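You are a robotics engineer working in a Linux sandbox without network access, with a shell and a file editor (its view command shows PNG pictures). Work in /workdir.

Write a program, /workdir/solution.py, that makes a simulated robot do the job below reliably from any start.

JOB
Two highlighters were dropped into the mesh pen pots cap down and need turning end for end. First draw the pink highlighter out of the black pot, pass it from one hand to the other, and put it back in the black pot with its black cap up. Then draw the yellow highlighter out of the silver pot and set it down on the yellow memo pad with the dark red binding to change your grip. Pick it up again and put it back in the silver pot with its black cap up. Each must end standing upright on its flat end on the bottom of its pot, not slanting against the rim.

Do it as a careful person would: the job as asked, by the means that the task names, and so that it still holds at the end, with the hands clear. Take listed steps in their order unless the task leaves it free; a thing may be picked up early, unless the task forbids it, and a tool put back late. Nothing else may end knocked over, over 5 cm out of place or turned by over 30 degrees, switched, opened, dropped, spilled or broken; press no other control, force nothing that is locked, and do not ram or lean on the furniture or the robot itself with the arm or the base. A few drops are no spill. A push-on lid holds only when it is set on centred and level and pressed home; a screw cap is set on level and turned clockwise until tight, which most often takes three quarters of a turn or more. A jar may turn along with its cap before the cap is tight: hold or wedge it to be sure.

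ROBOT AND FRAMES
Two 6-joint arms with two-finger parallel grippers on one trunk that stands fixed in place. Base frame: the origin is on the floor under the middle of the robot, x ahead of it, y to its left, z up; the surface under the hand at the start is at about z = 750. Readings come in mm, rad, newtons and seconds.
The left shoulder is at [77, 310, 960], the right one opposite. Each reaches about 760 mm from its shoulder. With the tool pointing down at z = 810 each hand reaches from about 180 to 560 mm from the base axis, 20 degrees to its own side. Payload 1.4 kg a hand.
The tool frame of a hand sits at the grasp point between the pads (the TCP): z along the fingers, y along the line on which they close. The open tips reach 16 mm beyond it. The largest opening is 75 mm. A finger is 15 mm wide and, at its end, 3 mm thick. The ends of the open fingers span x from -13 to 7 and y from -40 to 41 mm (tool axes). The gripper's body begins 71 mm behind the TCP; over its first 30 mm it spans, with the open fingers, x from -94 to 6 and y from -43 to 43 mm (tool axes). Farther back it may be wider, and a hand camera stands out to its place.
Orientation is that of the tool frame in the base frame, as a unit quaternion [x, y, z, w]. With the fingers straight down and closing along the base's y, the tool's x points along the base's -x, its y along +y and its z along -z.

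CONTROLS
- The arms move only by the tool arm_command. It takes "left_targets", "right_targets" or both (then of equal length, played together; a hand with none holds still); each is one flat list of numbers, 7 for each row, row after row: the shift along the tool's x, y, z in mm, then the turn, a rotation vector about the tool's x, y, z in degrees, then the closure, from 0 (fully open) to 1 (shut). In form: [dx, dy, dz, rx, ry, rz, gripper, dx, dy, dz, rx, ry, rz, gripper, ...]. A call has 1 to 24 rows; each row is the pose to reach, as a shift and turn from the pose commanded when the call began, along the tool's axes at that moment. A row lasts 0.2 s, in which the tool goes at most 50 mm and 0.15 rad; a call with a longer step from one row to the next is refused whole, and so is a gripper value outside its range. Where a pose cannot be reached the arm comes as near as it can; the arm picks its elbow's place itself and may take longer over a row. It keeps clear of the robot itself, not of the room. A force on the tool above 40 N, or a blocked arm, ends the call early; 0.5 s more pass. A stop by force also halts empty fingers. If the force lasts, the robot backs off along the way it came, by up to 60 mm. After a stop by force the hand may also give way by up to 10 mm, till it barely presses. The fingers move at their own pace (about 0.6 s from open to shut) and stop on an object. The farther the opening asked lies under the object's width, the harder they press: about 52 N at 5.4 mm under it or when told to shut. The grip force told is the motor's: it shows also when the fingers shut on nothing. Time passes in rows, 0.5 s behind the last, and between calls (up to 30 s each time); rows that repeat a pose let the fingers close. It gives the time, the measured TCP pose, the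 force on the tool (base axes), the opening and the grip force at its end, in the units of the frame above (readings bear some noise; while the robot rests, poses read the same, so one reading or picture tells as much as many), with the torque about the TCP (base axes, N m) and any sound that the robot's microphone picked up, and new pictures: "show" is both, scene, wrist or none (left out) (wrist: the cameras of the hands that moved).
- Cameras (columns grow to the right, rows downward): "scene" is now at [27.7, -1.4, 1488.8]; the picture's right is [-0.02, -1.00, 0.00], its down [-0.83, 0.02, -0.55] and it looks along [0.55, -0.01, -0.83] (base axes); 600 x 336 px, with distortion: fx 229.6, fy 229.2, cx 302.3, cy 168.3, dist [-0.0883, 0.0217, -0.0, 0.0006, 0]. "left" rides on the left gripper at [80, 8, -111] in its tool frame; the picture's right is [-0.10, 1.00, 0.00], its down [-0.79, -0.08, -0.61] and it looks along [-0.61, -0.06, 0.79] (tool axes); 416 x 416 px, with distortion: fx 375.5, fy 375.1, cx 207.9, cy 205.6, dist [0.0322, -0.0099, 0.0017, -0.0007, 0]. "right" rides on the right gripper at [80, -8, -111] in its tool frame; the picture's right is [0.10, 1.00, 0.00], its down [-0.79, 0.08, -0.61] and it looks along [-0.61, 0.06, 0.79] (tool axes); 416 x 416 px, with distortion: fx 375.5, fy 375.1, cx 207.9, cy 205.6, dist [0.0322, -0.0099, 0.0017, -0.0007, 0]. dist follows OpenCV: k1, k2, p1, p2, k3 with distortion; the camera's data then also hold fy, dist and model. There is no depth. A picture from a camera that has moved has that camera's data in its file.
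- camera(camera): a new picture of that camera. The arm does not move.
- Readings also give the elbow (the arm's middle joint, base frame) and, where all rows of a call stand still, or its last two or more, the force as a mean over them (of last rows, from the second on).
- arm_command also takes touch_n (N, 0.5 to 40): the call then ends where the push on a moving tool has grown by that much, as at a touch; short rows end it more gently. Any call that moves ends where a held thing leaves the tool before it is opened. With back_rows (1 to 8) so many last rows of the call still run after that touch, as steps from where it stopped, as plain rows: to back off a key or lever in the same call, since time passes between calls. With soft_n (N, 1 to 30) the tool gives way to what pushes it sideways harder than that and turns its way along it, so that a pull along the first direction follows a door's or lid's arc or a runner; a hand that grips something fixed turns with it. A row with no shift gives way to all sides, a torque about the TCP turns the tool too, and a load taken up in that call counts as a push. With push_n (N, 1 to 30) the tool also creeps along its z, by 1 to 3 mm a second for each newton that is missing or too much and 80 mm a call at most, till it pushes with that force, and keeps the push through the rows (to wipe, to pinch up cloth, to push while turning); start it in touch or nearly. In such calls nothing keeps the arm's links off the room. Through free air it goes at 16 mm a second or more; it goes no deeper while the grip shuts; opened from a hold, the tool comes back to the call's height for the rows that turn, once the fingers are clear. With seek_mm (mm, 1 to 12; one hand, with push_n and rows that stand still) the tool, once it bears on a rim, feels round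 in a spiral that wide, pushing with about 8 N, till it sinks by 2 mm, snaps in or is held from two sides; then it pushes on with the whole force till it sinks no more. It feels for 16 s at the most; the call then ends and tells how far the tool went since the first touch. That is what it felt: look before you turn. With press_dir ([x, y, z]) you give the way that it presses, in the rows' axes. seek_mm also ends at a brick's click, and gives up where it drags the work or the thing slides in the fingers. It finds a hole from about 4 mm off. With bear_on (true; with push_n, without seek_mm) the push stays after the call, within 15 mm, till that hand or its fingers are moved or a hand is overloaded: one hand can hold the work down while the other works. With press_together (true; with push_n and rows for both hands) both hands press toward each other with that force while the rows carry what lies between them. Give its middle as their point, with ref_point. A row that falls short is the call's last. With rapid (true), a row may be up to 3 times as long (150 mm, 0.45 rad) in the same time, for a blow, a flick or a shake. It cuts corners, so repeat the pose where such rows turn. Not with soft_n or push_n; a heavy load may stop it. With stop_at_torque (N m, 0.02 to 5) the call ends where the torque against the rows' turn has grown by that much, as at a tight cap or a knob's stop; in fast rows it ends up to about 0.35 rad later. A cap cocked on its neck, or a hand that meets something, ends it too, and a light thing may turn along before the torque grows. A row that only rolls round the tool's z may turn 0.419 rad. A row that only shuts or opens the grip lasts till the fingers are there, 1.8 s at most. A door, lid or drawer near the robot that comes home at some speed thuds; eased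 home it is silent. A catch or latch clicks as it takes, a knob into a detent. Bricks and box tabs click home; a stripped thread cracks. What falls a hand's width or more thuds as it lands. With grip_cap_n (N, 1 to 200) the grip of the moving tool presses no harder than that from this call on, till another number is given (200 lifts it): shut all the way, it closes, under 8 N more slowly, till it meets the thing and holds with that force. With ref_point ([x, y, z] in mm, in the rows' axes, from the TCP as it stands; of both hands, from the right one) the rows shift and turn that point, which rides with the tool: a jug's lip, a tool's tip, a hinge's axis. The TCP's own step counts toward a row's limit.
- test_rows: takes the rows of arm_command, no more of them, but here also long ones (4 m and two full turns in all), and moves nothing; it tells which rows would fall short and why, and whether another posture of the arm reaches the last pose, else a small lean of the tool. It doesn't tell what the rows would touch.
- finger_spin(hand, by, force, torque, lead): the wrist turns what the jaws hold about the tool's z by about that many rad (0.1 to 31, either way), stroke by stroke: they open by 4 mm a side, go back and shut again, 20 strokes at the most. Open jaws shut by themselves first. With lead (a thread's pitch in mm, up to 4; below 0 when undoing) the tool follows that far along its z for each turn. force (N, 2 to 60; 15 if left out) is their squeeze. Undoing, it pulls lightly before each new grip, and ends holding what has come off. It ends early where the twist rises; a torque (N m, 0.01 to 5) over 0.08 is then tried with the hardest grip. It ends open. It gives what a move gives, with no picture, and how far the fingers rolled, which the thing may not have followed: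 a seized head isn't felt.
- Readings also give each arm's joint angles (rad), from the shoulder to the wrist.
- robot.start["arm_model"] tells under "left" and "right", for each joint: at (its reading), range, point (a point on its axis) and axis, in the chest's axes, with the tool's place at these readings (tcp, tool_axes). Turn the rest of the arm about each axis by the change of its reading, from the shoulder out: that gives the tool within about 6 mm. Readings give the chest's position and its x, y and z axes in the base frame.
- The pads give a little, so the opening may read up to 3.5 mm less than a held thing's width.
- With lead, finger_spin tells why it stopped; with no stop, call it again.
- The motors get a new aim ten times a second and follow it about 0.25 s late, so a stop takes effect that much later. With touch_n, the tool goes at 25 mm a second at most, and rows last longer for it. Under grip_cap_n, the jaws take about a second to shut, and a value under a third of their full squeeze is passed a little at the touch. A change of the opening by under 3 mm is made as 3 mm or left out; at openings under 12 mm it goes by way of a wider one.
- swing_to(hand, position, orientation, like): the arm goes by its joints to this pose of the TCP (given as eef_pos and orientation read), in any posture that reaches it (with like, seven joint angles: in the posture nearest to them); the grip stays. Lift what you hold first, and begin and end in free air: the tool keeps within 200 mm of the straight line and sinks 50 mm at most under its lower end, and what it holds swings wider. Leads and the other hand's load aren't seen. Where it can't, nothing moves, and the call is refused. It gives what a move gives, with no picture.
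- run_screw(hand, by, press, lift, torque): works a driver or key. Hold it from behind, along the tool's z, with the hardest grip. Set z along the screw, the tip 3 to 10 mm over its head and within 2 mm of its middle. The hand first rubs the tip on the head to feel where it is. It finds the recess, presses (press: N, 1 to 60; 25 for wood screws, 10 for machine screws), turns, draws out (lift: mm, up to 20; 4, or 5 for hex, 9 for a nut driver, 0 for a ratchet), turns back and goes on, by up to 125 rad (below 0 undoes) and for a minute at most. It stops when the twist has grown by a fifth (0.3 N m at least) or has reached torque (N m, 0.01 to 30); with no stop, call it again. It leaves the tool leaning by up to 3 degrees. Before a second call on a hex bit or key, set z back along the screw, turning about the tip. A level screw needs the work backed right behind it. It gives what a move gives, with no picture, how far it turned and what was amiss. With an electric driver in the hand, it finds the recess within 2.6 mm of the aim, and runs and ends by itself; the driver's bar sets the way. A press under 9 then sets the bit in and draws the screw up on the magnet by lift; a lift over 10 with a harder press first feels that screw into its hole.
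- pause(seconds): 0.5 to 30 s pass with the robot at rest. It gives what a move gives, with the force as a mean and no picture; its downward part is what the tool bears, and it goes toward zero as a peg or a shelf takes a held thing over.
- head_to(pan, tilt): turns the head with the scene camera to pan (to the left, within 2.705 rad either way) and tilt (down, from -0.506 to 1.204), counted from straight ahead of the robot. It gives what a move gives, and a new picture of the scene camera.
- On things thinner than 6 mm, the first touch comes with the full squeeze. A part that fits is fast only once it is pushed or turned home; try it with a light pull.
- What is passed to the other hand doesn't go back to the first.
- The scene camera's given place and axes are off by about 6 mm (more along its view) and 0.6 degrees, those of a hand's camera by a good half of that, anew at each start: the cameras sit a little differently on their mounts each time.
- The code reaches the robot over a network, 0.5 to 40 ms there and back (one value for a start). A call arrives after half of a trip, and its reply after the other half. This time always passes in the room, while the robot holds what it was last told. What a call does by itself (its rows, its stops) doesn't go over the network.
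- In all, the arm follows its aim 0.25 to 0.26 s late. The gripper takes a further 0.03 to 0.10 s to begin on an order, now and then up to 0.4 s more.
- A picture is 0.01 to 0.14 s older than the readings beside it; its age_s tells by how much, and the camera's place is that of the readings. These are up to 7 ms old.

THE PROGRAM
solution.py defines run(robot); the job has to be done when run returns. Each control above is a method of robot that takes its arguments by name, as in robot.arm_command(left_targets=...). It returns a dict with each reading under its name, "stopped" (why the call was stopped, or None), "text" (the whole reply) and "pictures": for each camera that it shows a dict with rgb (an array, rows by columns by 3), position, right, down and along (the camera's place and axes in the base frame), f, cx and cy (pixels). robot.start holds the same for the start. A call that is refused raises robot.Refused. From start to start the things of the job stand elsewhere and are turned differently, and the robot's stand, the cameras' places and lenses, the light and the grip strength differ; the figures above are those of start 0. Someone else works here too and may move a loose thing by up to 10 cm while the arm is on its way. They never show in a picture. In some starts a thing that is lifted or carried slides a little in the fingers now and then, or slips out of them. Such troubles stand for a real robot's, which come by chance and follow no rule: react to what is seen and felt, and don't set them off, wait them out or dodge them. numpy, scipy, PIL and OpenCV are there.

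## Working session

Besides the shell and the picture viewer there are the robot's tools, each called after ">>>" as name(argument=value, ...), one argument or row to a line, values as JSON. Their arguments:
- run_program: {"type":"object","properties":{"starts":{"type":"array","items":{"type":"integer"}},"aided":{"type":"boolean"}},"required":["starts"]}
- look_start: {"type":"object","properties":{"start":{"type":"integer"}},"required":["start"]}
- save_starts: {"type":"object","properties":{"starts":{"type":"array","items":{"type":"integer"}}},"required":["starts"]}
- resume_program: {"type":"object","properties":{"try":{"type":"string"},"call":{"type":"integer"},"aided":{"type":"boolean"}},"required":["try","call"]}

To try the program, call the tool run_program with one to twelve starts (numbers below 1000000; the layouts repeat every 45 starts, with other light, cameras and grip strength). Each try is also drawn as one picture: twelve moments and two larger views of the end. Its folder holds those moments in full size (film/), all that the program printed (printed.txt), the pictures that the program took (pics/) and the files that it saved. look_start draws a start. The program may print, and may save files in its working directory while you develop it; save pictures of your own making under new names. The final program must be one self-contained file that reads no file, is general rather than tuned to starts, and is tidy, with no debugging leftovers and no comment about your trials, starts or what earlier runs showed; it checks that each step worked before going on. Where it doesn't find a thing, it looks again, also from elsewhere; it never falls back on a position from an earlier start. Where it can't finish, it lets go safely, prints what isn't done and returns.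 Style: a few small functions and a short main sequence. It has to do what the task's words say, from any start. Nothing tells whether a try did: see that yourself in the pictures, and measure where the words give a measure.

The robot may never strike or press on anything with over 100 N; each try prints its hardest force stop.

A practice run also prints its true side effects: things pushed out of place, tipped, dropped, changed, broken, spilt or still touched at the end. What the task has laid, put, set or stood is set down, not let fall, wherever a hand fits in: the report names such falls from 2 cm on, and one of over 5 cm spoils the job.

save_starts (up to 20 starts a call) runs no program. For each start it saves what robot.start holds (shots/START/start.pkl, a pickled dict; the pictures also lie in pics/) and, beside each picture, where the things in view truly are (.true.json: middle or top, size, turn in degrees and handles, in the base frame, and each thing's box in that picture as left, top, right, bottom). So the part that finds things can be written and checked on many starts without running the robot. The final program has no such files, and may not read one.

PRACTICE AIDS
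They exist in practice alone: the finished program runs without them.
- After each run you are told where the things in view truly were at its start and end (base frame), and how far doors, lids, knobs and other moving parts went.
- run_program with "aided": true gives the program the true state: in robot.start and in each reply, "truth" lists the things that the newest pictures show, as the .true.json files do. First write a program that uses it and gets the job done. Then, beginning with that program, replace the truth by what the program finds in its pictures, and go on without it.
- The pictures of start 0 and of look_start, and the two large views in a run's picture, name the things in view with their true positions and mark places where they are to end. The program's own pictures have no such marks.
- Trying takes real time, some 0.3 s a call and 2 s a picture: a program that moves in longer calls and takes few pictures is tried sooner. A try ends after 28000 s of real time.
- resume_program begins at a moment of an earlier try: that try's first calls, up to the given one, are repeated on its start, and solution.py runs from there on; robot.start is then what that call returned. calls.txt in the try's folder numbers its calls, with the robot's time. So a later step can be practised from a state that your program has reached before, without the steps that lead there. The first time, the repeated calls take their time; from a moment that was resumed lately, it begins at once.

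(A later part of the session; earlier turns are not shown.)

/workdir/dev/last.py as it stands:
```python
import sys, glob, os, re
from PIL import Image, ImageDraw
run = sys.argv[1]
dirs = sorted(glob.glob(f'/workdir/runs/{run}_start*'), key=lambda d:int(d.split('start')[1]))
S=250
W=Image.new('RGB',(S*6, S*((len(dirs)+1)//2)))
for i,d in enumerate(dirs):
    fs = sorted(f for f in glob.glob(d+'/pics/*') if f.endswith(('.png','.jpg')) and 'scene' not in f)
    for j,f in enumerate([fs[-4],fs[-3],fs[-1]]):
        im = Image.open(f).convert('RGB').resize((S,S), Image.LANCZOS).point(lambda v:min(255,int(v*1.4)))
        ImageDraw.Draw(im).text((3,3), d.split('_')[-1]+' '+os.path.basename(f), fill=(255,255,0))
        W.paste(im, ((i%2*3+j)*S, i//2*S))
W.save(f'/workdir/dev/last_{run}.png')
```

View /workdir/dev/last_034.png

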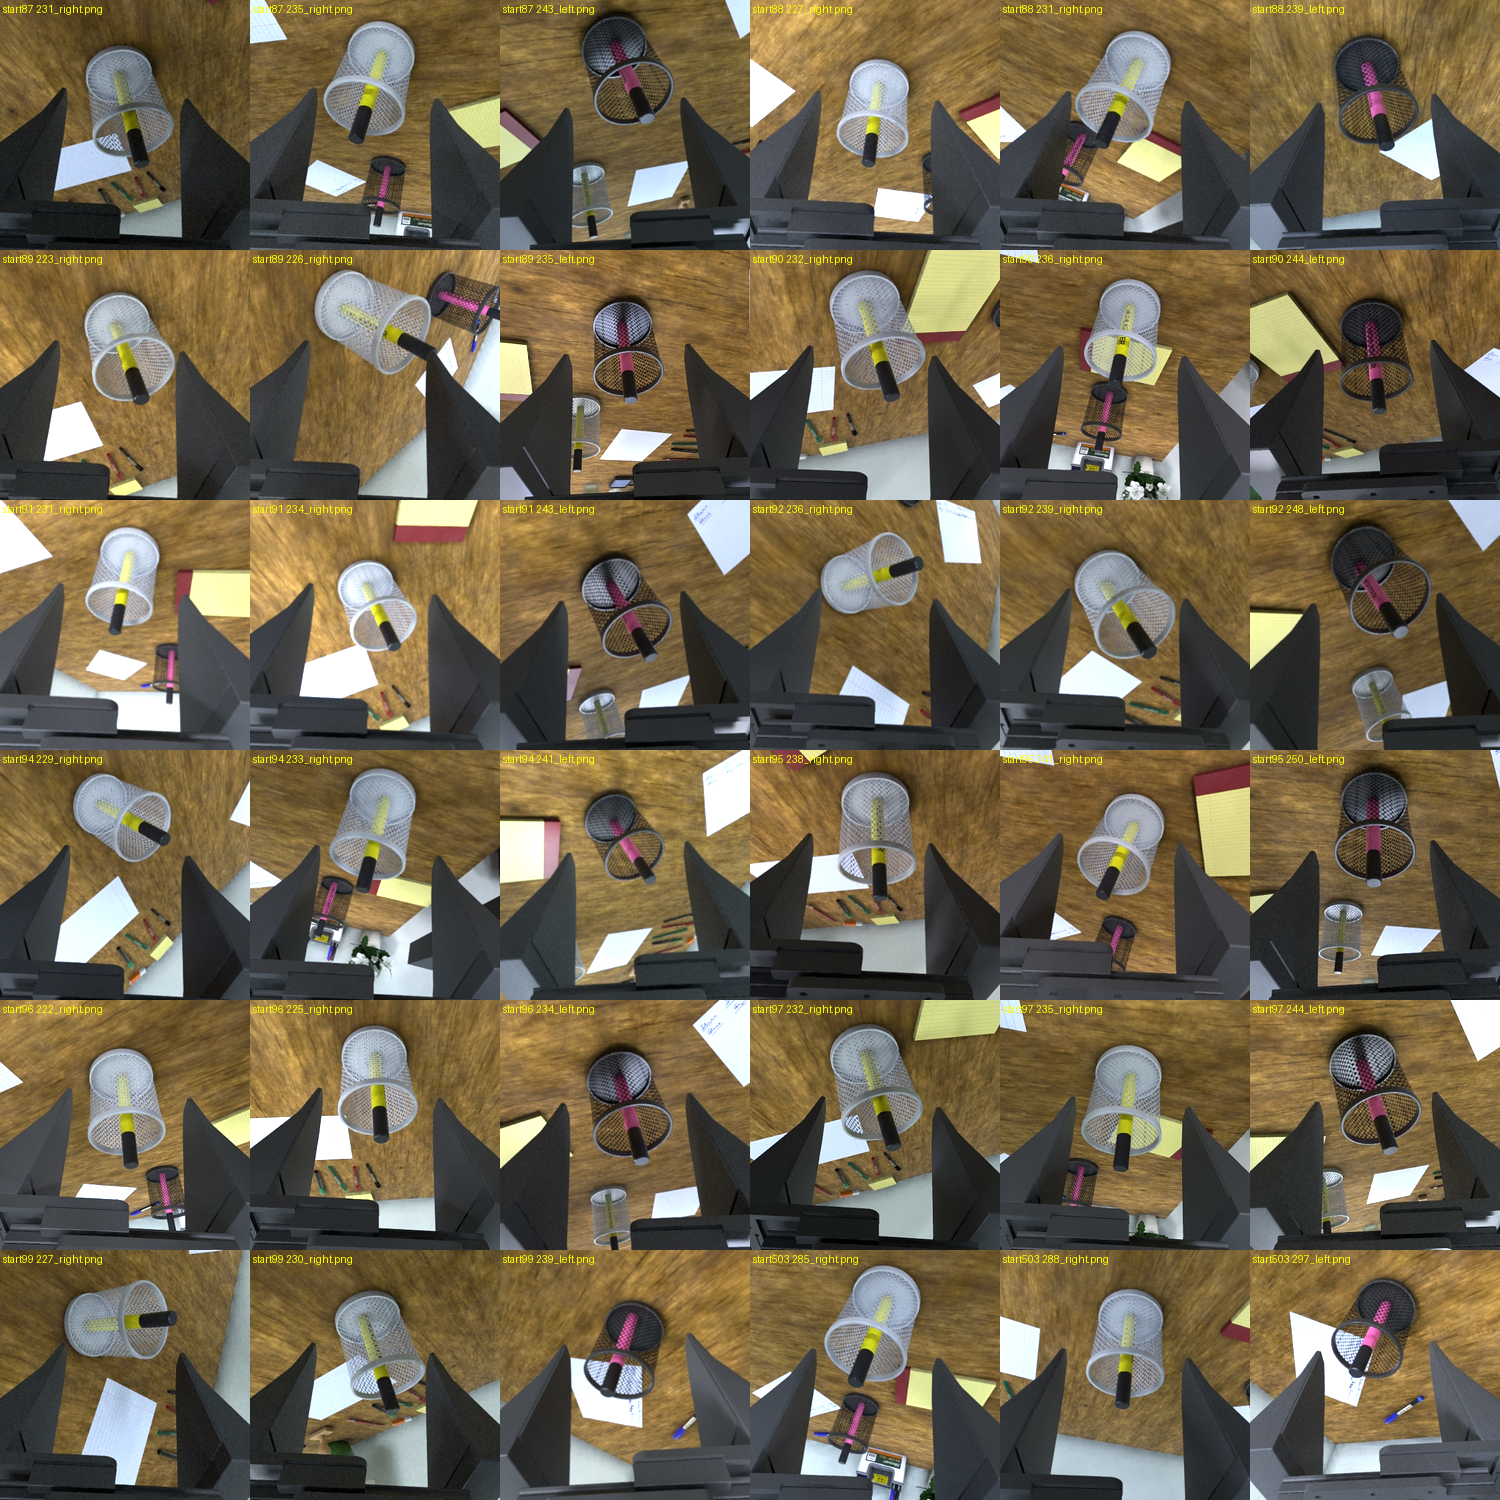

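>>> run_program(
  starts=[100,101,102,103,104,105,106,107,108,109,110,111],
)

```text
start 100: the program ran to its end; ended at 279 s after 215 calls; force stops 0; side effects: none; picture: runs/035_start100/film.png
truly, at the start (base frame, mm): highlighter middle [482.0, 191.0, 816.0], turned -111.0 degrees; pen pot top [473.0, 194.0, 754.0], turned -110.0 degrees; highlighter middle [450.0, -138.0, 815.0], turned -169.0 degrees; memo pad middle [508.0, 18.0, 754.0], turned -4.0 degrees; pen pot spare top [450.0, -130.0, 754.0], turned 0.0 degrees; artificial flower bunch middle [307.0, 511.0, 852.0], turned 4.0 degrees; marker cap middle [442.0, 515.0, 862.0], turned 83.0 degrees; flower pot middle [323.0, 528.0, 781.0], turned 4.0 degrees; marker cap middle [456.0, 515.0, 862.0], turned 90.0 degrees; marker cap middle [453.0, 557.0, 861.0], turned 180.0 degrees; pen pot middle [450.0, -130.0, 799.0], turned 0.0 degrees; black-capped marker middle [443.0, 496.0, 814.0], turned 83.0 degrees; highlighter cap middle [450.0, -113.0, 773.0], turned -169.0 degrees; blue-capped marker middle [456.0, 496.0, 814.0], turned 90.0 degrees; red-capped marker middle [454.0, 538.0, 814.0], turned 180.0 degrees; ballpoint cap middle [541.0, 459.0, 865.0], turned 90.0 degrees
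truly, at the end (base frame, mm): highlighter middle [473.0, 194.0, 815.0], turned 92.0 degrees; pen pot top [473.0, 194.0, 754.0], turned -110.0 degrees; highlighter middle [447.0, -131.0, 815.0], turned 3.0 degrees; memo pad middle [508.0, 18.0, 754.0], turned -4.0 degrees; artificial flower bunch middle [307.0, 511.0, 852.0], turned 4.0 degrees; marker cap middle [442.0, 515.0, 862.0], turned 83.0 degrees; marker cap middle [453.0, 557.0, 861.0], turned 180.0 degrees; ballpoint cap middle [541.0, 459.0, 865.0], turned 90.0 degrees; highlighter cap middle [473.0, 194.0, 864.0], turned 92.0 degrees; blue-capped marker middle [456.0, 496.0, 814.0], turned 90.0 degrees; flower pot middle [323.0, 528.0, 781.0], turned 4.0 degrees; ballpoint cap middle [561.0, 459.0, 865.0], turned 22.0 degrees; red-capped marker middle [454.0, 538.0, 814.0], turned 180.0 degrees; ballpoint cap middle [564.0, 495.0, 862.0], turned 8.0 degrees; highlighter cap middle [447.0, -131.0, 864.0], turned 3.0 degrees; pen stand middle [500.0, 509.0, 791.0], turned 0.0 degrees
Both highlighters stand cap up in their pots.

start 101: the program ran to its end; ended at 273 s after 202 calls; force stops 0; side effects: none; picture: runs/035_start101/film.png
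truly, at the start (base frame, mm): highlighter middle [510.0, 238.0, 816.0], turned 171.0 degrees; highlighter middle [450.0, -138.0, 815.0], turned -169.0 degrees; memo pad middle [322.0, 98.0, 754.0], turned -120.0 degrees; pen pot spare top [450.0, -130.0, 754.0], turned 0.0 degrees; artificial flower bunch middle [307.0, 511.0, 852.0], turned 4.0 degrees; flower pot middle [323.0, 528.0, 781.0], turned 4.0 degrees; marker cap middle [442.0, 515.0, 862.0], turned 83.0 degrees; marker cap middle [456.0, 515.0, 862.0], turned 90.0 degrees; marker cap middle [453.0, 557.0, 861.0], turned 180.0 degrees; black-capped marker middle [443.0, 496.0, 814.0], turned 83.0 degrees; pen pot middle [450.0, -130.0, 799.0], turned 0.0 degrees; blue-capped marker middle [456.0, 496.0, 814.0], turned 90.0 degrees; red-capped marker middle [454.0, 538.0, 814.0], turned 180.0 degrees; highlighter cap middle [450.0, -113.0, 773.0], turned -169.0 degrees; ballpoint cap middle [541.0, 459.0, 865.0], turned 90.0 degrees; ballpoint cap middle [541.0, 495.0, 862.0], turned 89.0 degrees
truly, at the end (base frame, mm): highlighter middle [510.0, 246.0, 815.0], turned -122.0 degrees; pen pot top [510.0, 246.0, 754.0], turned 170.0 degrees; highlighter middle [450.0, -130.0, 815.0], turned 17.0 degrees; memo pad middle [322.0, 98.0, 754.0], turned -120.0 degrees; pen pot spare top [450.0, -130.0, 754.0], turned 0.0 degrees; artificial flower bunch middle [307.0, 511.0, 852.0], turned 4.0 degrees; marker cap middle [453.0, 557.0, 861.0], turned 180.0 degrees; highlighter cap middle [510.0, 246.0, 864.0], turned -122.0 degrees; ballpoint cap middle [541.0, 459.0, 865.0], turned 90.0 degrees; flower pot middle [323.0, 528.0, 781.0], turned 4.0 degrees; ballpoint cap middle [541.0, 495.0, 862.0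], turned 89.0 degrees; ballpoint cap middle [561.0, 459.0, 865.0], turned 22.0 degrees; red-capped marker middle [454.0, 538.0, 814.0], turned 180.0 degrees; ballpoint cap middle [564.0, 495.0, 862.0], turned 8.0 degrees; highlighter cap middle [450.0, -130.0, 864.0], turned 17.0 degrees; pen stand middle [500.0, 509.0, 791.0], turned 0.0 degrees
Both highlighters stand cap up in their pots.

start 102: the program ran to its end; ended at 277 s after 210 calls; force stops 0; side effects: none; picture: runs/035_start102/film.png
truly, at the start (base frame, mm): highlighter middle [550.0, 257.0, 816.0], turned -56.0 degrees; pen pot top [543.0, 252.0, 754.0], turned -56.0 degrees; highlighter middle [500.0, -88.0, 815.0], turned -169.0 degrees; memo pad middle [382.0, 143.0, 754.0], turned -177.0 degrees; artificial flower bunch middle [357.0, 561.0, 852.0], turned 4.0 degrees; flower pot middle [373.0, 578.0, 781.0], turned 4.0 degrees; marker cap middle [492.0, 565.0, 862.0], turned 83.0 degrees; pen pot middle [500.0, -80.0, 799.0], turned 0.0 degrees; marker cap middle [506.0, 565.0, 862.0], turned 90.0 degrees; marker cap middle [503.0, 607.0, 861.0], turned 180.0 degrees; highlighter cap middle [500.0, -63.0, 773.0], turned -169.0 degrees; black-capped marker middle [493.0, 546.0, 814.0], turned 83.0 degrees; blue-capped marker middle [506.0, 546.0, 814.0], turned 90.0 degrees; red-capped marker middle [504.0, 588.0, 814.0], turned 180.0 degrees; ballpoint cap middle [591.0, 509.0, 865.0], turned 90.0 degrees; ballpoint cap middle [591.0, 545.0, 862.0], turned 89.0 degrees
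truly, at the end (base frame, mm): highlighter middle [529.0, 242.0, 815.0], turned 80.0 degrees; highlighter middle [499.0, -80.0, 815.0], turned 15.0 degrees; memo pad middle [382.0, 143.0, 754.0], turned -177.0 degrees; pen pot spare top [500.0, -80.0, 754.0], turned 0.0 degrees; artificial flower bunch middle [357.0, 561.0, 852.0], turned 4.0 degrees; highlighter cap middle [529.0, 242.0, 864.0], turned 80.0 degrees; marker cap middle [492.0, 565.0, 862.0], turned 83.0 degrees; marker cap middle [506.0, 565.0, 862.0], turned 90.0 degrees; flower pot middle [373.0, 578.0, 781.0], turned 4.0 degrees; ballpoint cap middle [591.0, 509.0, 865.0], turned 90.0 degrees; pen pot middle [543.0, 252.0, 799.0], turned -56.0 degrees; ballpoint cap middle [611.0, 509.0, 865.0], turned 22.0 degrees; red-capped marker middle [504.0, 588.0, 814.0], turned 180.0 degrees; pen stand middle [550.0, 559.0, 791.0], turned 0.0 degrees; highlighter cap middle [499.0, -80.0, 864.0], turned 15.0 degrees; pen pot middle [500.0, -80.0, 799.0], turned 0.0 degrees
Both highlighters stand cap up in their pots.

start 103: the program ran to its end; ended at 277 s after 207 calls; force stops 0; side effects: none; picture: runs/035_start103/film.png
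truly, at the start (base frame, mm): highlighter middle [502.0, 81.0, 816.0], turned -92.0 degrees; highlighter middle [461.0, -142.0, 815.0], turned -164.0 degrees; memo pad middle [332.0, 132.0, 754.0], turned 51.0 degrees; pen pot spare top [460.0, -134.0, 754.0], turned 5.0 degrees; artificial flower bunch middle [307.0, 511.0, 852.0], turned 4.0 degrees; marker cap middle [442.0, 515.0, 862.0], turned 83.0 degrees; flower pot middle [323.0, 528.0, 781.0], turned 4.0 degrees; marker cap middle [456.0, 515.0, 862.0], turned 90.0 degrees; marker cap middle [453.0, 557.0, 861.0], turned 180.0 degrees; black-capped marker middle [443.0, 496.0, 814.0], turned 83.0 degrees; blue-capped marker middle [456.0, 496.0, 814.0], turned 90.0 degrees; red-capped marker middle [454.0, 538.0, 814.0], turned 180.0 degrees; pen pot middle [460.0, -134.0, 799.0], turned 5.0 degrees; ballpoint cap middle [541.0, 459.0, 865.0], turned 90.0 degrees; highlighter cap middle [458.0, -117.0, 773.0], turned -164.0 degrees; ballpoint cap middle [541.0, 495.0, 862.0], turned 89.0 degrees
truly, at the end (base frame, mm): highlighter middle [490.0, 86.0, 815.0], turned 80.0 degrees; pen pot top [493.0, 81.0, 754.0], turned -92.0 degrees; highlighter middle [461.0, -133.0, 815.0], turned 8.0 degrees; memo pad middle [329.0, 131.0, 754.0], turned 52.0 degrees; pen pot spare top [460.0, -134.0, 754.0], turned 5.0 degrees; artificial flower bunch middle [307.0, 511.0, 852.0], turned 4.0 degrees; marker cap middle [442.0, 515.0, 862.0], turned 83.0 degrees; marker cap middle [456.0, 515.0, 862.0], turned 90.0 degrees; ballpoint cap middle [541.0, 459.0, 865.0], turned 90.0 degrees; marker cap middle [453.0, 557.0, 861.0], turned 180.0 degrees; blue-capped marker middle [456.0, 496.0, 814.0], turned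 90.0 degrees; ballpoint cap middle [561.0, 459.0, 865.0], turned 22.0 degrees; flower pot middle [323.0, 528.0, 781.0], turned 4.0 degrees; red-capped marker middle [454.0, 538.0, 814.0], turned 180.0 degrees; pen stand middle [500.0, 509.0, 791.0], turned 0.0 degrees; ballpoint cap middle [551.0, 558.0, 864.0], turned -89.0 degrees
Both highlighters stand cap up in their pots.

start 104: the program ran to its end; ended at 290 s after 211 calls; force stops 0; side effects: none; picture: runs/035_start104/film.png
truly, at the start (base frame, mm): highlighter middle [447.0, 46.0, 816.0], turned 60.0 degrees; highlighter middle [405.0, -137.0, 815.0], turned 138.0 degrees; memo pad middle [263.0, 41.0, 754.0], turned 83.0 degrees; pen pot spare top [412.0, -132.0, 754.0], turned -53.0 degrees; artificial flower bunch middle [257.0, 461.0, 852.0], turned 4.0 degrees; marker cap middle [392.0, 465.0, 862.0], turned 83.0 degrees; marker cap middle [406.0, 465.0, 862.0], turned 90.0 degrees; marker cap middle [403.0, 507.0, 861.0], turned 180.0 degrees; flower pot middle [273.0, 478.0, 781.0], turned 4.0 degrees; black-capped marker middle [393.0, 446.0, 814.0], turned 83.0 degrees; blue-capped marker middle [406.0, 446.0, 814.0], turned 90.0 degrees; red-capped marker middle [404.0, 488.0, 814.0], turned 180.0 degrees; ballpoint cap middle [491.0, 445.0, 862.0], turned 89.0 degrees; ballpoint cap middle [491.0, 409.0, 865.0], turned 90.0 degrees; ballpoint cap middle [501.0, 508.0, 864.0], turned -89.0 degrees; ballpoint cap middle [511.0, 409.0, 865.0], turned 22.0 degrees
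truly, at the end (base frame, mm): highlighter middle [453.0, 41.0, 815.0], turned 93.0 degrees; pen pot top [455.0, 42.0, 754.0], turned 61.0 degrees; highlighter middle [413.0, -139.0, 815.0], turned 65.0 degrees; memo pad middle [263.0, 41.0, 754.0], turned 83.0 degrees; pen pot spare top [417.0, -138.0, 754.0], turned -63.0 degrees; artificial flower bunch middle [257.0, 461.0, 852.0], turned 4.0 degrees; marker cap middle [392.0, 465.0, 862.0], turned 83.0 degrees; marker cap middle [406.0, 465.0, 862.0], turned 90.0 degrees; marker cap middle [403.0, 507.0, 861.0], turned 180.0 degrees; ballpoint cap middle [491.0, 409.0, 865.0], turned 90.0 degrees; ballpoint cap middle [491.0, 445.0, 862.0], turned 89.0 degrees; blue-capped marker middle [406.0, 446.0, 814.0], turned 90.0 degrees; red-capped marker middle [404.0, 488.0, 814.0], turned 180.0 degrees; flower pot middle [273.0, 478.0, 781.0], turned 4.0 degrees; pen stand middle [450.0, 459.0, 791.0], turned 0.0 degrees; highlighter cap middle [413.0, -139.0, 864.0], turned 65.0 degrees
Both highlighters stand cap up in their pots.

start 105: the program ran to its end; ended at 268 s after 205 calls; force stops 0; side effects: none; picture: runs/035_start105/film.png
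truly, at the start (base frame, mm): highlighter middle [546.0, 105.0, 816.0], turned -148.0 degrees; highlighter middle [530.0, -43.0, 815.0], turned -35.0 degrees; memo pad middle [389.0, 131.0, 754.0], turned -96.0 degrees; pen pot spare top [524.0, -49.0, 754.0], turned 135.0 degrees; pen pot middle [541.0, 113.0, 799.0], turned -148.0 degrees; highlighter cap middle [532.0, 126.0, 773.0], turned -148.0 degrees; pen pot middle [524.0, -49.0, 799.0], turned 135.0 degrees; highlighter cap middle [512.0, -61.0, 773.0], turned -35.0 degrees; artificial flower bunch middle [357.0, 561.0, 852.0], turned 4.0 degrees; marker cap middle [492.0, 565.0, 862.0], turned 83.0 degrees; marker cap middle [506.0, 565.0, 862.0], turned 90.0 degrees; ballpoint cap middle [591.0, 509.0, 865.0], turned 90.0 degrees; blue-capped marker middle [506.0, 546.0, 814.0], turned 90.0 degrees; flower pot middle [373.0, 578.0, 781.0], turned 4.0 degrees
truly, at the end (base frame, mm): highlighter middle [539.0, 115.0, 815.0], turned -106.0 degrees; highlighter middle [522.0, -50.0, 815.0], turned -46.0 degrees; memo pad middle [389.0, 131.0, 754.0], turned -97.0 degrees; pen pot spare top [524.0, -49.0, 754.0], turned 135.0 degrees; artificial flower bunch middle [357.0, 561.0, 852.0], turned 4.0 degrees; marker cap middle [506.0, 565.0, 862.0], turned 90.0 degrees; flower pot middle [373.0, 578.0, 781.0], turned 4.0 degrees; ballpoint cap middle [591.0, 509.0, 865.0], turned 90.0 degrees; highlighter cap middle [539.0, 115.0, 864.0], turned -106.0 degrees; pen stand middle [550.0, 559.0, 791.0], turned 0.0 degrees; pen pot middle [541.0, 113.0, 799.0], turned -148.0 degrees; highlighter cap middle [522.0, -50.0, 864.0], turned -46.0 degrees
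Both highlighters stand cap up in their pots.

start 106: the program ran to its end; ended at 276 s after 210 calls; force stops 0; side effects: none; picture: runs/035_start106/film.png
truly, at the start (base frame, mm): highlighter middle [539.0, 255.0, 816.0], turned 129.0 degrees; pen pot top [546.0, 261.0, 754.0], turned 130.0 degrees; highlighter middle [473.0, -57.0, 815.0], turned -143.0 degrees; memo pad middle [361.0, 111.0, 754.0], turned 2.0 degrees; artificial flower bunch middle [307.0, 561.0, 852.0], turned 4.0 degrees; flower pot middle [323.0, 578.0, 781.0], turned 4.0 degrees; marker cap middle [442.0, 565.0, 862.0], turned 83.0 degrees; marker cap middle [456.0, 565.0, 862.0], turned 90.0 degrees; pen pot middle [469.0, -49.0, 799.0], turned 26.0 degrees; black-capped marker middle [443.0, 546.0, 814.0], turned 83.0 degrees; highlighter cap middle [461.0, -34.0, 773.0], turned -143.0 degrees; blue-capped marker middle [456.0, 546.0, 814.0], turned 90.0 degrees; red-capped marker middle [454.0, 588.0, 814.0], turned 180.0 degrees; ballpoint cap middle [541.0, 509.0, 865.0], turned 90.0 degrees; ballpoint cap middle [541.0, 545.0, 862.0], turned 89.0 degrees; pen stand middle [500.0, 559.0, 791.0], turned 0.0 degrees
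truly, at the end (base frame, mm): highlighter middle [536.0, 247.0, 815.0], turned 78.0 degrees; pen pot top [544.0, 257.0, 754.0], turned 128.0 degrees; highlighter middle [465.0, -48.0, 815.0], turned 18.0 degrees; memo pad middle [361.0, 111.0, 754.0], turned 2.0 degrees; pen pot spare top [469.0, -49.0, 754.0], turned 26.0 degrees; artificial flower bunch middle [307.0, 561.0, 852.0], turned 4.0 degrees; marker cap middle [442.0, 565.0, 862.0], turned 83.0 degrees; marker cap middle [456.0, 565.0, 862.0], turned 90.0 degrees; highlighter cap middle [536.0, 247.0, 864.0], turned 78.0 degrees; blue-capped marker middle [456.0, 546.0, 814.0], turned 90.0 degrees; flower pot middle [323.0, 578.0, 781.0], turned 4.0 degrees; pen pot middle [544.0, 257.0, 799.0], turned 128.0 degrees; pen stand middle [500.0, 559.0, 791.0], turned 0.0 degrees; highlighter cap middle [465.0, -48.0, 864.0], turned 18.0 degrees; tumbler middle [575.0, -600.0, 795.0], turned 0.0 degrees; pen pot middle [469.0, -49.0, 799.0], turned 26.0 degrees
Both highlighters stand cap up in their pots.

start 107: the program ran to its end; ended at 280 s after 208 calls; force stops 0; side effects: none; picture: runs/035_start107/film.png
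truly, at the start (base frame, mm): highlighter middle [479.0, 90.0, 816.0], turned 5.0 degrees; pen pot top [480.0, 81.0, 754.0], turned 6.0 degrees; highlighter middle [450.0, -138.0, 815.0], turned -169.0 degrees; memo pad middle [338.0, 9.0, 754.0], turned -178.0 degrees; pen pot spare top [450.0, -130.0, 754.0], turned 0.0 degrees; artificial flower bunch middle [307.0, 511.0, 852.0], turned 4.0 degrees; marker cap middle [442.0, 515.0, 862.0], turned 83.0 degrees; flower pot middle [323.0, 528.0, 781.0], turned 4.0 degrees; marker cap middle [456.0, 515.0, 862.0], turned 90.0 degrees; marker cap middle [453.0, 557.0, 861.0], turned 180.0 degrees; black-capped marker middle [443.0, 496.0, 814.0], turned 83.0 degrees; pen pot middle [450.0, -130.0, 799.0], turned 0.0 degrees; blue-capped marker middle [456.0, 496.0, 814.0], turned 90.0 degrees; red-capped marker middle [454.0, 538.0, 814.0], turned 180.0 degrees; highlighter cap middle [450.0, -113.0, 773.0], turned -169.0 degrees; ballpoint cap middle [541.0, 459.0, 865.0], turned 90.0 degrees
truly, at the end (base frame, mm): highlighter middle [480.0, 82.0, 815.0], turned 110.0 degrees; pen pot top [480.0, 82.0, 754.0], turned 7.0 degrees; highlighter middle [449.0, -127.0, 815.0], turned 15.0 degrees; memo pad middle [338.0, 9.0, 754.0], turned -178.0 degrees; pen pot spare top [450.0, -130.0, 754.0], turned 0.0 degrees; artificial flower bunch middle [307.0, 511.0, 852.0], turned 4.0 degrees; marker cap middle [442.0, 515.0, 862.0], turned 83.0 degrees; marker cap middle [453.0, 557.0, 861.0], turned 180.0 degrees; ballpoint cap middle [541.0, 459.0, 865.0], turned 90.0 degrees; flower pot middle [323.0, 528.0, 781.0], turned 4.0 degrees; ballpoint cap middle [541.0, 495.0, 862.0], turned 89.0 degrees; ballpoint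 cap middle [561.0, 459.0, 865.0], turned 22.0 degrees; red-capped marker middle [454.0, 538.0, 814.0], turned 180.0 degrees; ballpoint cap middle [564.0, 495.0, 862.0], turned 8.0 degrees; highlighter cap middle [449.0, -127.0, 864.0], turned 15.0 degrees; pen stand middle [500.0, 509.0, 791.0], turned 0.0 degrees
Both highlighters stand cap up in their pots.

start 108: the program ran to its end; ended at 280 s after 205 calls; force stops 0; side effects: none; picture: runs/035_start108/film.png
truly, at the start (base frame, mm): highlighter middle [513.0, 169.0, 816.0], turned -154.0 degrees; pen pot top [509.0, 177.0, 754.0], turned -153.0 degrees; highlighter middle [486.0, -119.0, 815.0], turned 66.0 degrees; memo pad middle [314.0, -87.0, 754.0], turned -66.0 degrees; artificial flower bunch middle [307.0, 511.0, 852.0], turned 4.0 degrees; marker cap middle [442.0, 515.0, 862.0], turned 83.0 degrees; flower pot middle [323.0, 528.0, 781.0], turned 4.0 degrees; marker cap middle [456.0, 515.0, 862.0], turned 90.0 degrees; marker cap middle [453.0, 557.0, 861.0], turned 180.0 degrees; black-capped marker middle [443.0, 496.0, 814.0], turned 83.0 degrees; blue-capped marker middle [456.0, 496.0, 814.0], turned 90.0 degrees; pen pot middle [493.0, -124.0, 799.0], turned -125.0 degrees; red-capped marker middle [454.0, 538.0, 814.0], turned 180.0 degrees; highlighter cap middle [507.0, -134.0, 773.0], turned 66.0 degrees; ballpoint cap middle [541.0, 459.0, 865.0], turned 90.0 degrees; ballpoint cap middle [541.0, 495.0, 862.0], turned 89.0 degrees
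truly, at the end (base frame, mm): highlighter middle [510.0, 177.0, 815.0], turned 82.0 degrees; highlighter middle [491.0, -124.0, 815.0], turned -3.0 degrees; memo pad middle [314.0, -87.0, 754.0], turned -66.0 degrees; pen pot spare top [492.0, -124.0, 754.0], turned -125.0 degrees; artificial flower bunch middle [307.0, 511.0, 852.0], turned 4.0 degrees; marker cap middle [453.0, 557.0, 861.0], turned 180.0 degrees; flower pot middle [323.0, 528.0, 781.0], turned 4.0 degrees; blue-capped marker middle [456.0, 496.0, 814.0], turned 90.0 degrees; ballpoint cap middle [541.0, 459.0, 865.0], turned 90.0 degrees; ballpoint cap middle [541.0, 495.0, 862.0], turned 89.0 degrees; ballpoint cap middle [561.0, 459.0, 865.0], turned 22.0 degrees; ballpoint cap middle [564.0, 495.0, 862.0], turned 8.0 degrees; highlighter cap middle [510.0, 177.0, 864.0], turned 82.0 degrees; pen stand middle [500.0, 509.0, 791.0], turned 0.0 degrees; highlighter cap middle [491.0, -124.0, 864.0], turned -3.0 degrees; pen pot middle [509.0, 177.0, 799.0], turned -154.0 degrees
Both highlighters stand cap up in their pots.

start 109: the program ran to its end; ended at 278 s after 204 calls; force stops 0; side effects: none; picture: runs/035_start109/film.png
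truly, at the start (base frame, mm): highlighter middle [448.0, 202.0, 816.0], turned -110.0 degrees; highlighter middle [400.0, -138.0, 815.0], turned -169.0 degrees; memo pad middle [268.0, 15.0, 754.0], turned 56.0 degrees; pen pot spare top [400.0, -130.0, 754.0], turned 0.0 degrees; artificial flower bunch middle [257.0, 511.0, 852.0], turned 4.0 degrees; marker cap middle [392.0, 515.0, 862.0], turned 83.0 degrees; marker cap middle [406.0, 515.0, 862.0], turned 90.0 degrees; marker cap middle [403.0, 557.0, 861.0], turned 180.0 degrees; flower pot middle [273.0, 528.0, 781.0], turned 4.0 degrees; black-capped marker middle [393.0, 496.0, 814.0], turned 83.0 degrees; blue-capped marker middle [406.0, 496.0, 814.0], turned 90.0 degrees; red-capped marker middle [404.0, 538.0, 814.0], turned 180.0 degrees; pen pot middle [400.0, -130.0, 799.0], turned 0.0 degrees; highlighter cap middle [400.0, -113.0, 773.0], turned -169.0 degrees; ballpoint cap middle [491.0, 459.0, 865.0], turned 90.0 degrees; ballpoint cap middle [491.0, 495.0, 862.0], turned 89.0 degrees
truly, at the end (base frame, mm): highlighter middle [439.0, 204.0, 815.0], turned -139.0 degrees; pen pot top [439.0, 205.0, 754.0], turned -109.0 degrees; highlighter middle [399.0, -131.0, 815.0], turned -5.0 degrees; memo pad middle [268.0, 15.0, 754.0], turned 56.0 degrees; pen pot spare top [400.0, -130.0, 754.0], turned 0.0 degrees; artificial flower bunch middle [257.0, 511.0, 852.0], turned 4.0 degrees; marker cap middle [392.0, 515.0, 862.0], turned 83.0 degrees; marker cap middle [406.0, 515.0, 862.0], turned 90.0 degrees; ballpoint cap middle [491.0, 459.0, 865.0], turned 90.0 degrees; marker cap middle [403.0, 557.0, 861.0], turned 180.0 degrees; blue-capped marker middle [406.0, 496.0, 814.0], turned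 90.0 degrees; highlighter cap middle [439.0, 204.0, 864.0], turned -139.0 degrees; red-capped marker middle [404.0, 538.0, 814.0], turned 180.0 degrees; flower pot middle [273.0, 528.0, 781.0], turned 4.0 degrees; highlighter cap middle [399.0, -131.0, 864.0], turned -5.0 degrees; pen stand middle [450.0, 509.0, 791.0], turned 0.0 degrees
Both highlighters stand cap up in their pots.

start 110: the program ran to its end; ended at 265 s after 202 calls; force stops 0; side effects: none; picture: runs/035_start110/film.png
truly, at the start (base frame, mm): highlighter middle [503.0, 143.0, 816.0], turned -154.0 degrees; pen pot top [499.0, 151.0, 754.0], turned -154.0 degrees; highlighter middle [432.0, -124.0, 815.0], turned 18.0 degrees; memo pad middle [347.0, 118.0, 754.0], turned -85.0 degrees; pen pot spare top [433.0, -132.0, 754.0], turned -173.0 degrees; artificial flower bunch middle [307.0, 511.0, 852.0], turned 4.0 degrees; marker cap middle [442.0, 515.0, 862.0], turned 83.0 degrees; flower pot middle [323.0, 528.0, 781.0], turned 4.0 degrees; marker cap middle [456.0, 515.0, 862.0], turned 90.0 degrees; marker cap middle [453.0, 557.0, 861.0], turned 180.0 degrees; black-capped marker middle [443.0, 496.0, 814.0], turned 83.0 degrees; pen pot middle [433.0, -132.0, 799.0], turned -173.0 degrees; blue-capped marker middle [456.0, 496.0, 814.0], turned 90.0 degrees; red-capped marker middle [454.0, 538.0, 814.0], turned 180.0 degrees; highlighter cap middle [435.0, -149.0, 773.0], turned 18.0 degrees; ballpoint cap middle [541.0, 459.0, 865.0], turned 90.0 degrees
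truly, at the end (base frame, mm): highlighter middle [501.0, 150.0, 815.0], turned 82.0 degrees; highlighter middle [433.0, -131.0, 815.0], turned 6.0 degrees; memo pad middle [347.0, 118.0, 754.0], turned -85.0 degrees; pen pot spare top [433.0, -132.0, 754.0], turned -173.0 degrees; artificial flower bunch middle [307.0, 511.0, 852.0], turned 4.0 degrees; marker cap middle [442.0, 515.0, 862.0], turned 83.0 degrees; marker cap middle [453.0, 557.0, 861.0], turned 180.0 degrees; ballpoint cap middle [541.0, 459.0, 865.0], turned 90.0 degrees; blue-capped marker middle [456.0, 496.0, 814.0], turned 90.0 degrees; flower pot middle [323.0, 528.0, 781.0], turned 4.0 degrees; ballpoint cap middle [541.0, 495.0, 862.0], turned 89.0 degrees; ballpoint cap middle [561.0, 459.0, 865.0], turned 22.0 degrees; red-capped marker middle [454.0, 538.0, 814.0], turned 180.0 degrees; highlighter cap middle [433.0, -131.0, 864.0], turned 6.0 degrees; ballpoint cap middle [564.0, 495.0, 862.0], turned 8.0 degrees; pen stand middle [500.0, 509.0, 791.0], turned 0.0 degrees
Both highlighters stand cap up in their pots.

start 111: the program ran to its end; ended at 283 s after 210 calls; force stops 0; side effects: none; picture: runs/035_start111/film.png
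truly, at the start (base frame, mm): highlighter middle [480.0, 276.0, 816.0], turned -11.0 degrees; highlighter middle [450.0, -88.0, 815.0], turned -169.0 degrees; memo pad middle [377.0, 90.0, 754.0], turned -96.0 degrees; artificial flower bunch middle [307.0, 561.0, 852.0], turned 4.0 degrees; flower pot middle [323.0, 578.0, 781.0], turned 4.0 degrees; marker cap middle [442.0, 565.0, 862.0], turned 83.0 degrees; marker cap middle [456.0, 565.0, 862.0], turned 90.0 degrees; pen pot middle [450.0, -80.0, 799.0], turned 0.0 degrees; marker cap middle [453.0, 607.0, 861.0], turned 180.0 degrees; black-capped marker middle [443.0, 546.0, 814.0], turned 83.0 degrees; highlighter cap middle [450.0, -63.0, 773.0], turned -169.0 degrees; blue-capped marker middle [456.0, 546.0, 814.0], turned 90.0 degrees; red-capped marker middle [454.0, 588.0, 814.0], turned 180.0 degrees; ballpoint cap middle [541.0, 509.0, 865.0], turned 90.0 degrees; ballpoint cap middle [541.0, 545.0, 862.0], turned 89.0 degrees; pen stand middle [500.0, 559.0, 791.0], turned 0.0 degrees
truly, at the end (base frame, mm): highlighter middle [479.0, 268.0, 815.0], turned -128.0 degrees; pen pot top [478.0, 267.0, 754.0], turned -11.0 degrees; highlighter middle [447.0, -78.0, 815.0], turned 6.0 degrees; memo pad middle [377.0, 90.0, 754.0], turned -96.0 degrees; artificial flower bunch middle [307.0, 561.0, 852.0], turned 4.0 degrees; highlighter cap middle [479.0, 268.0, 864.0], turned -128.0 degrees; marker cap middle [442.0, 565.0, 862.0], turned 83.0 degrees; marker cap middle [456.0, 565.0, 862.0], turned 90.0 degrees; ballpoint cap middle [541.0, 509.0, 865.0], turned 90.0 degrees; black-capped marker middle [443.0, 546.0, 814.0], turned 83.0 degrees; blue-capped marker middle [456.0, 546.0, 814.0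], turned 90.0 degrees; pen pot middle [478.0, 267.0, 799.0], turned -11.0 degrees; flower pot middle [323.0, 578.0, 781.0], turned 4.0 degrees; ballpoint cap middle [561.0, 509.0, 865.0], turned 22.0 degrees; ballpoint cap middle [541.0, 545.0, 862.0], turned 89.0 degrees; red-capped marker middle [454.0, 588.0, 814.0], turned 180.0 degrees
Both highlighters stand cap up in their pots.
```

```bash
cd /workdir/dev; python last.py 035; cd ../runs; for d in 033_* 034_* 035_*; do grep -h -v "^Both" $d/printed.txt | sed "s/^/$d: /"; done; grep -n -i "left the tool" 033_start81/calls.txt 034_start95/calls.txt | cut -c1-250
```

```text
033_start81: Setback: left arm: the pen slipped out
034_start95: Setback: right arm: the pen slipped out
```

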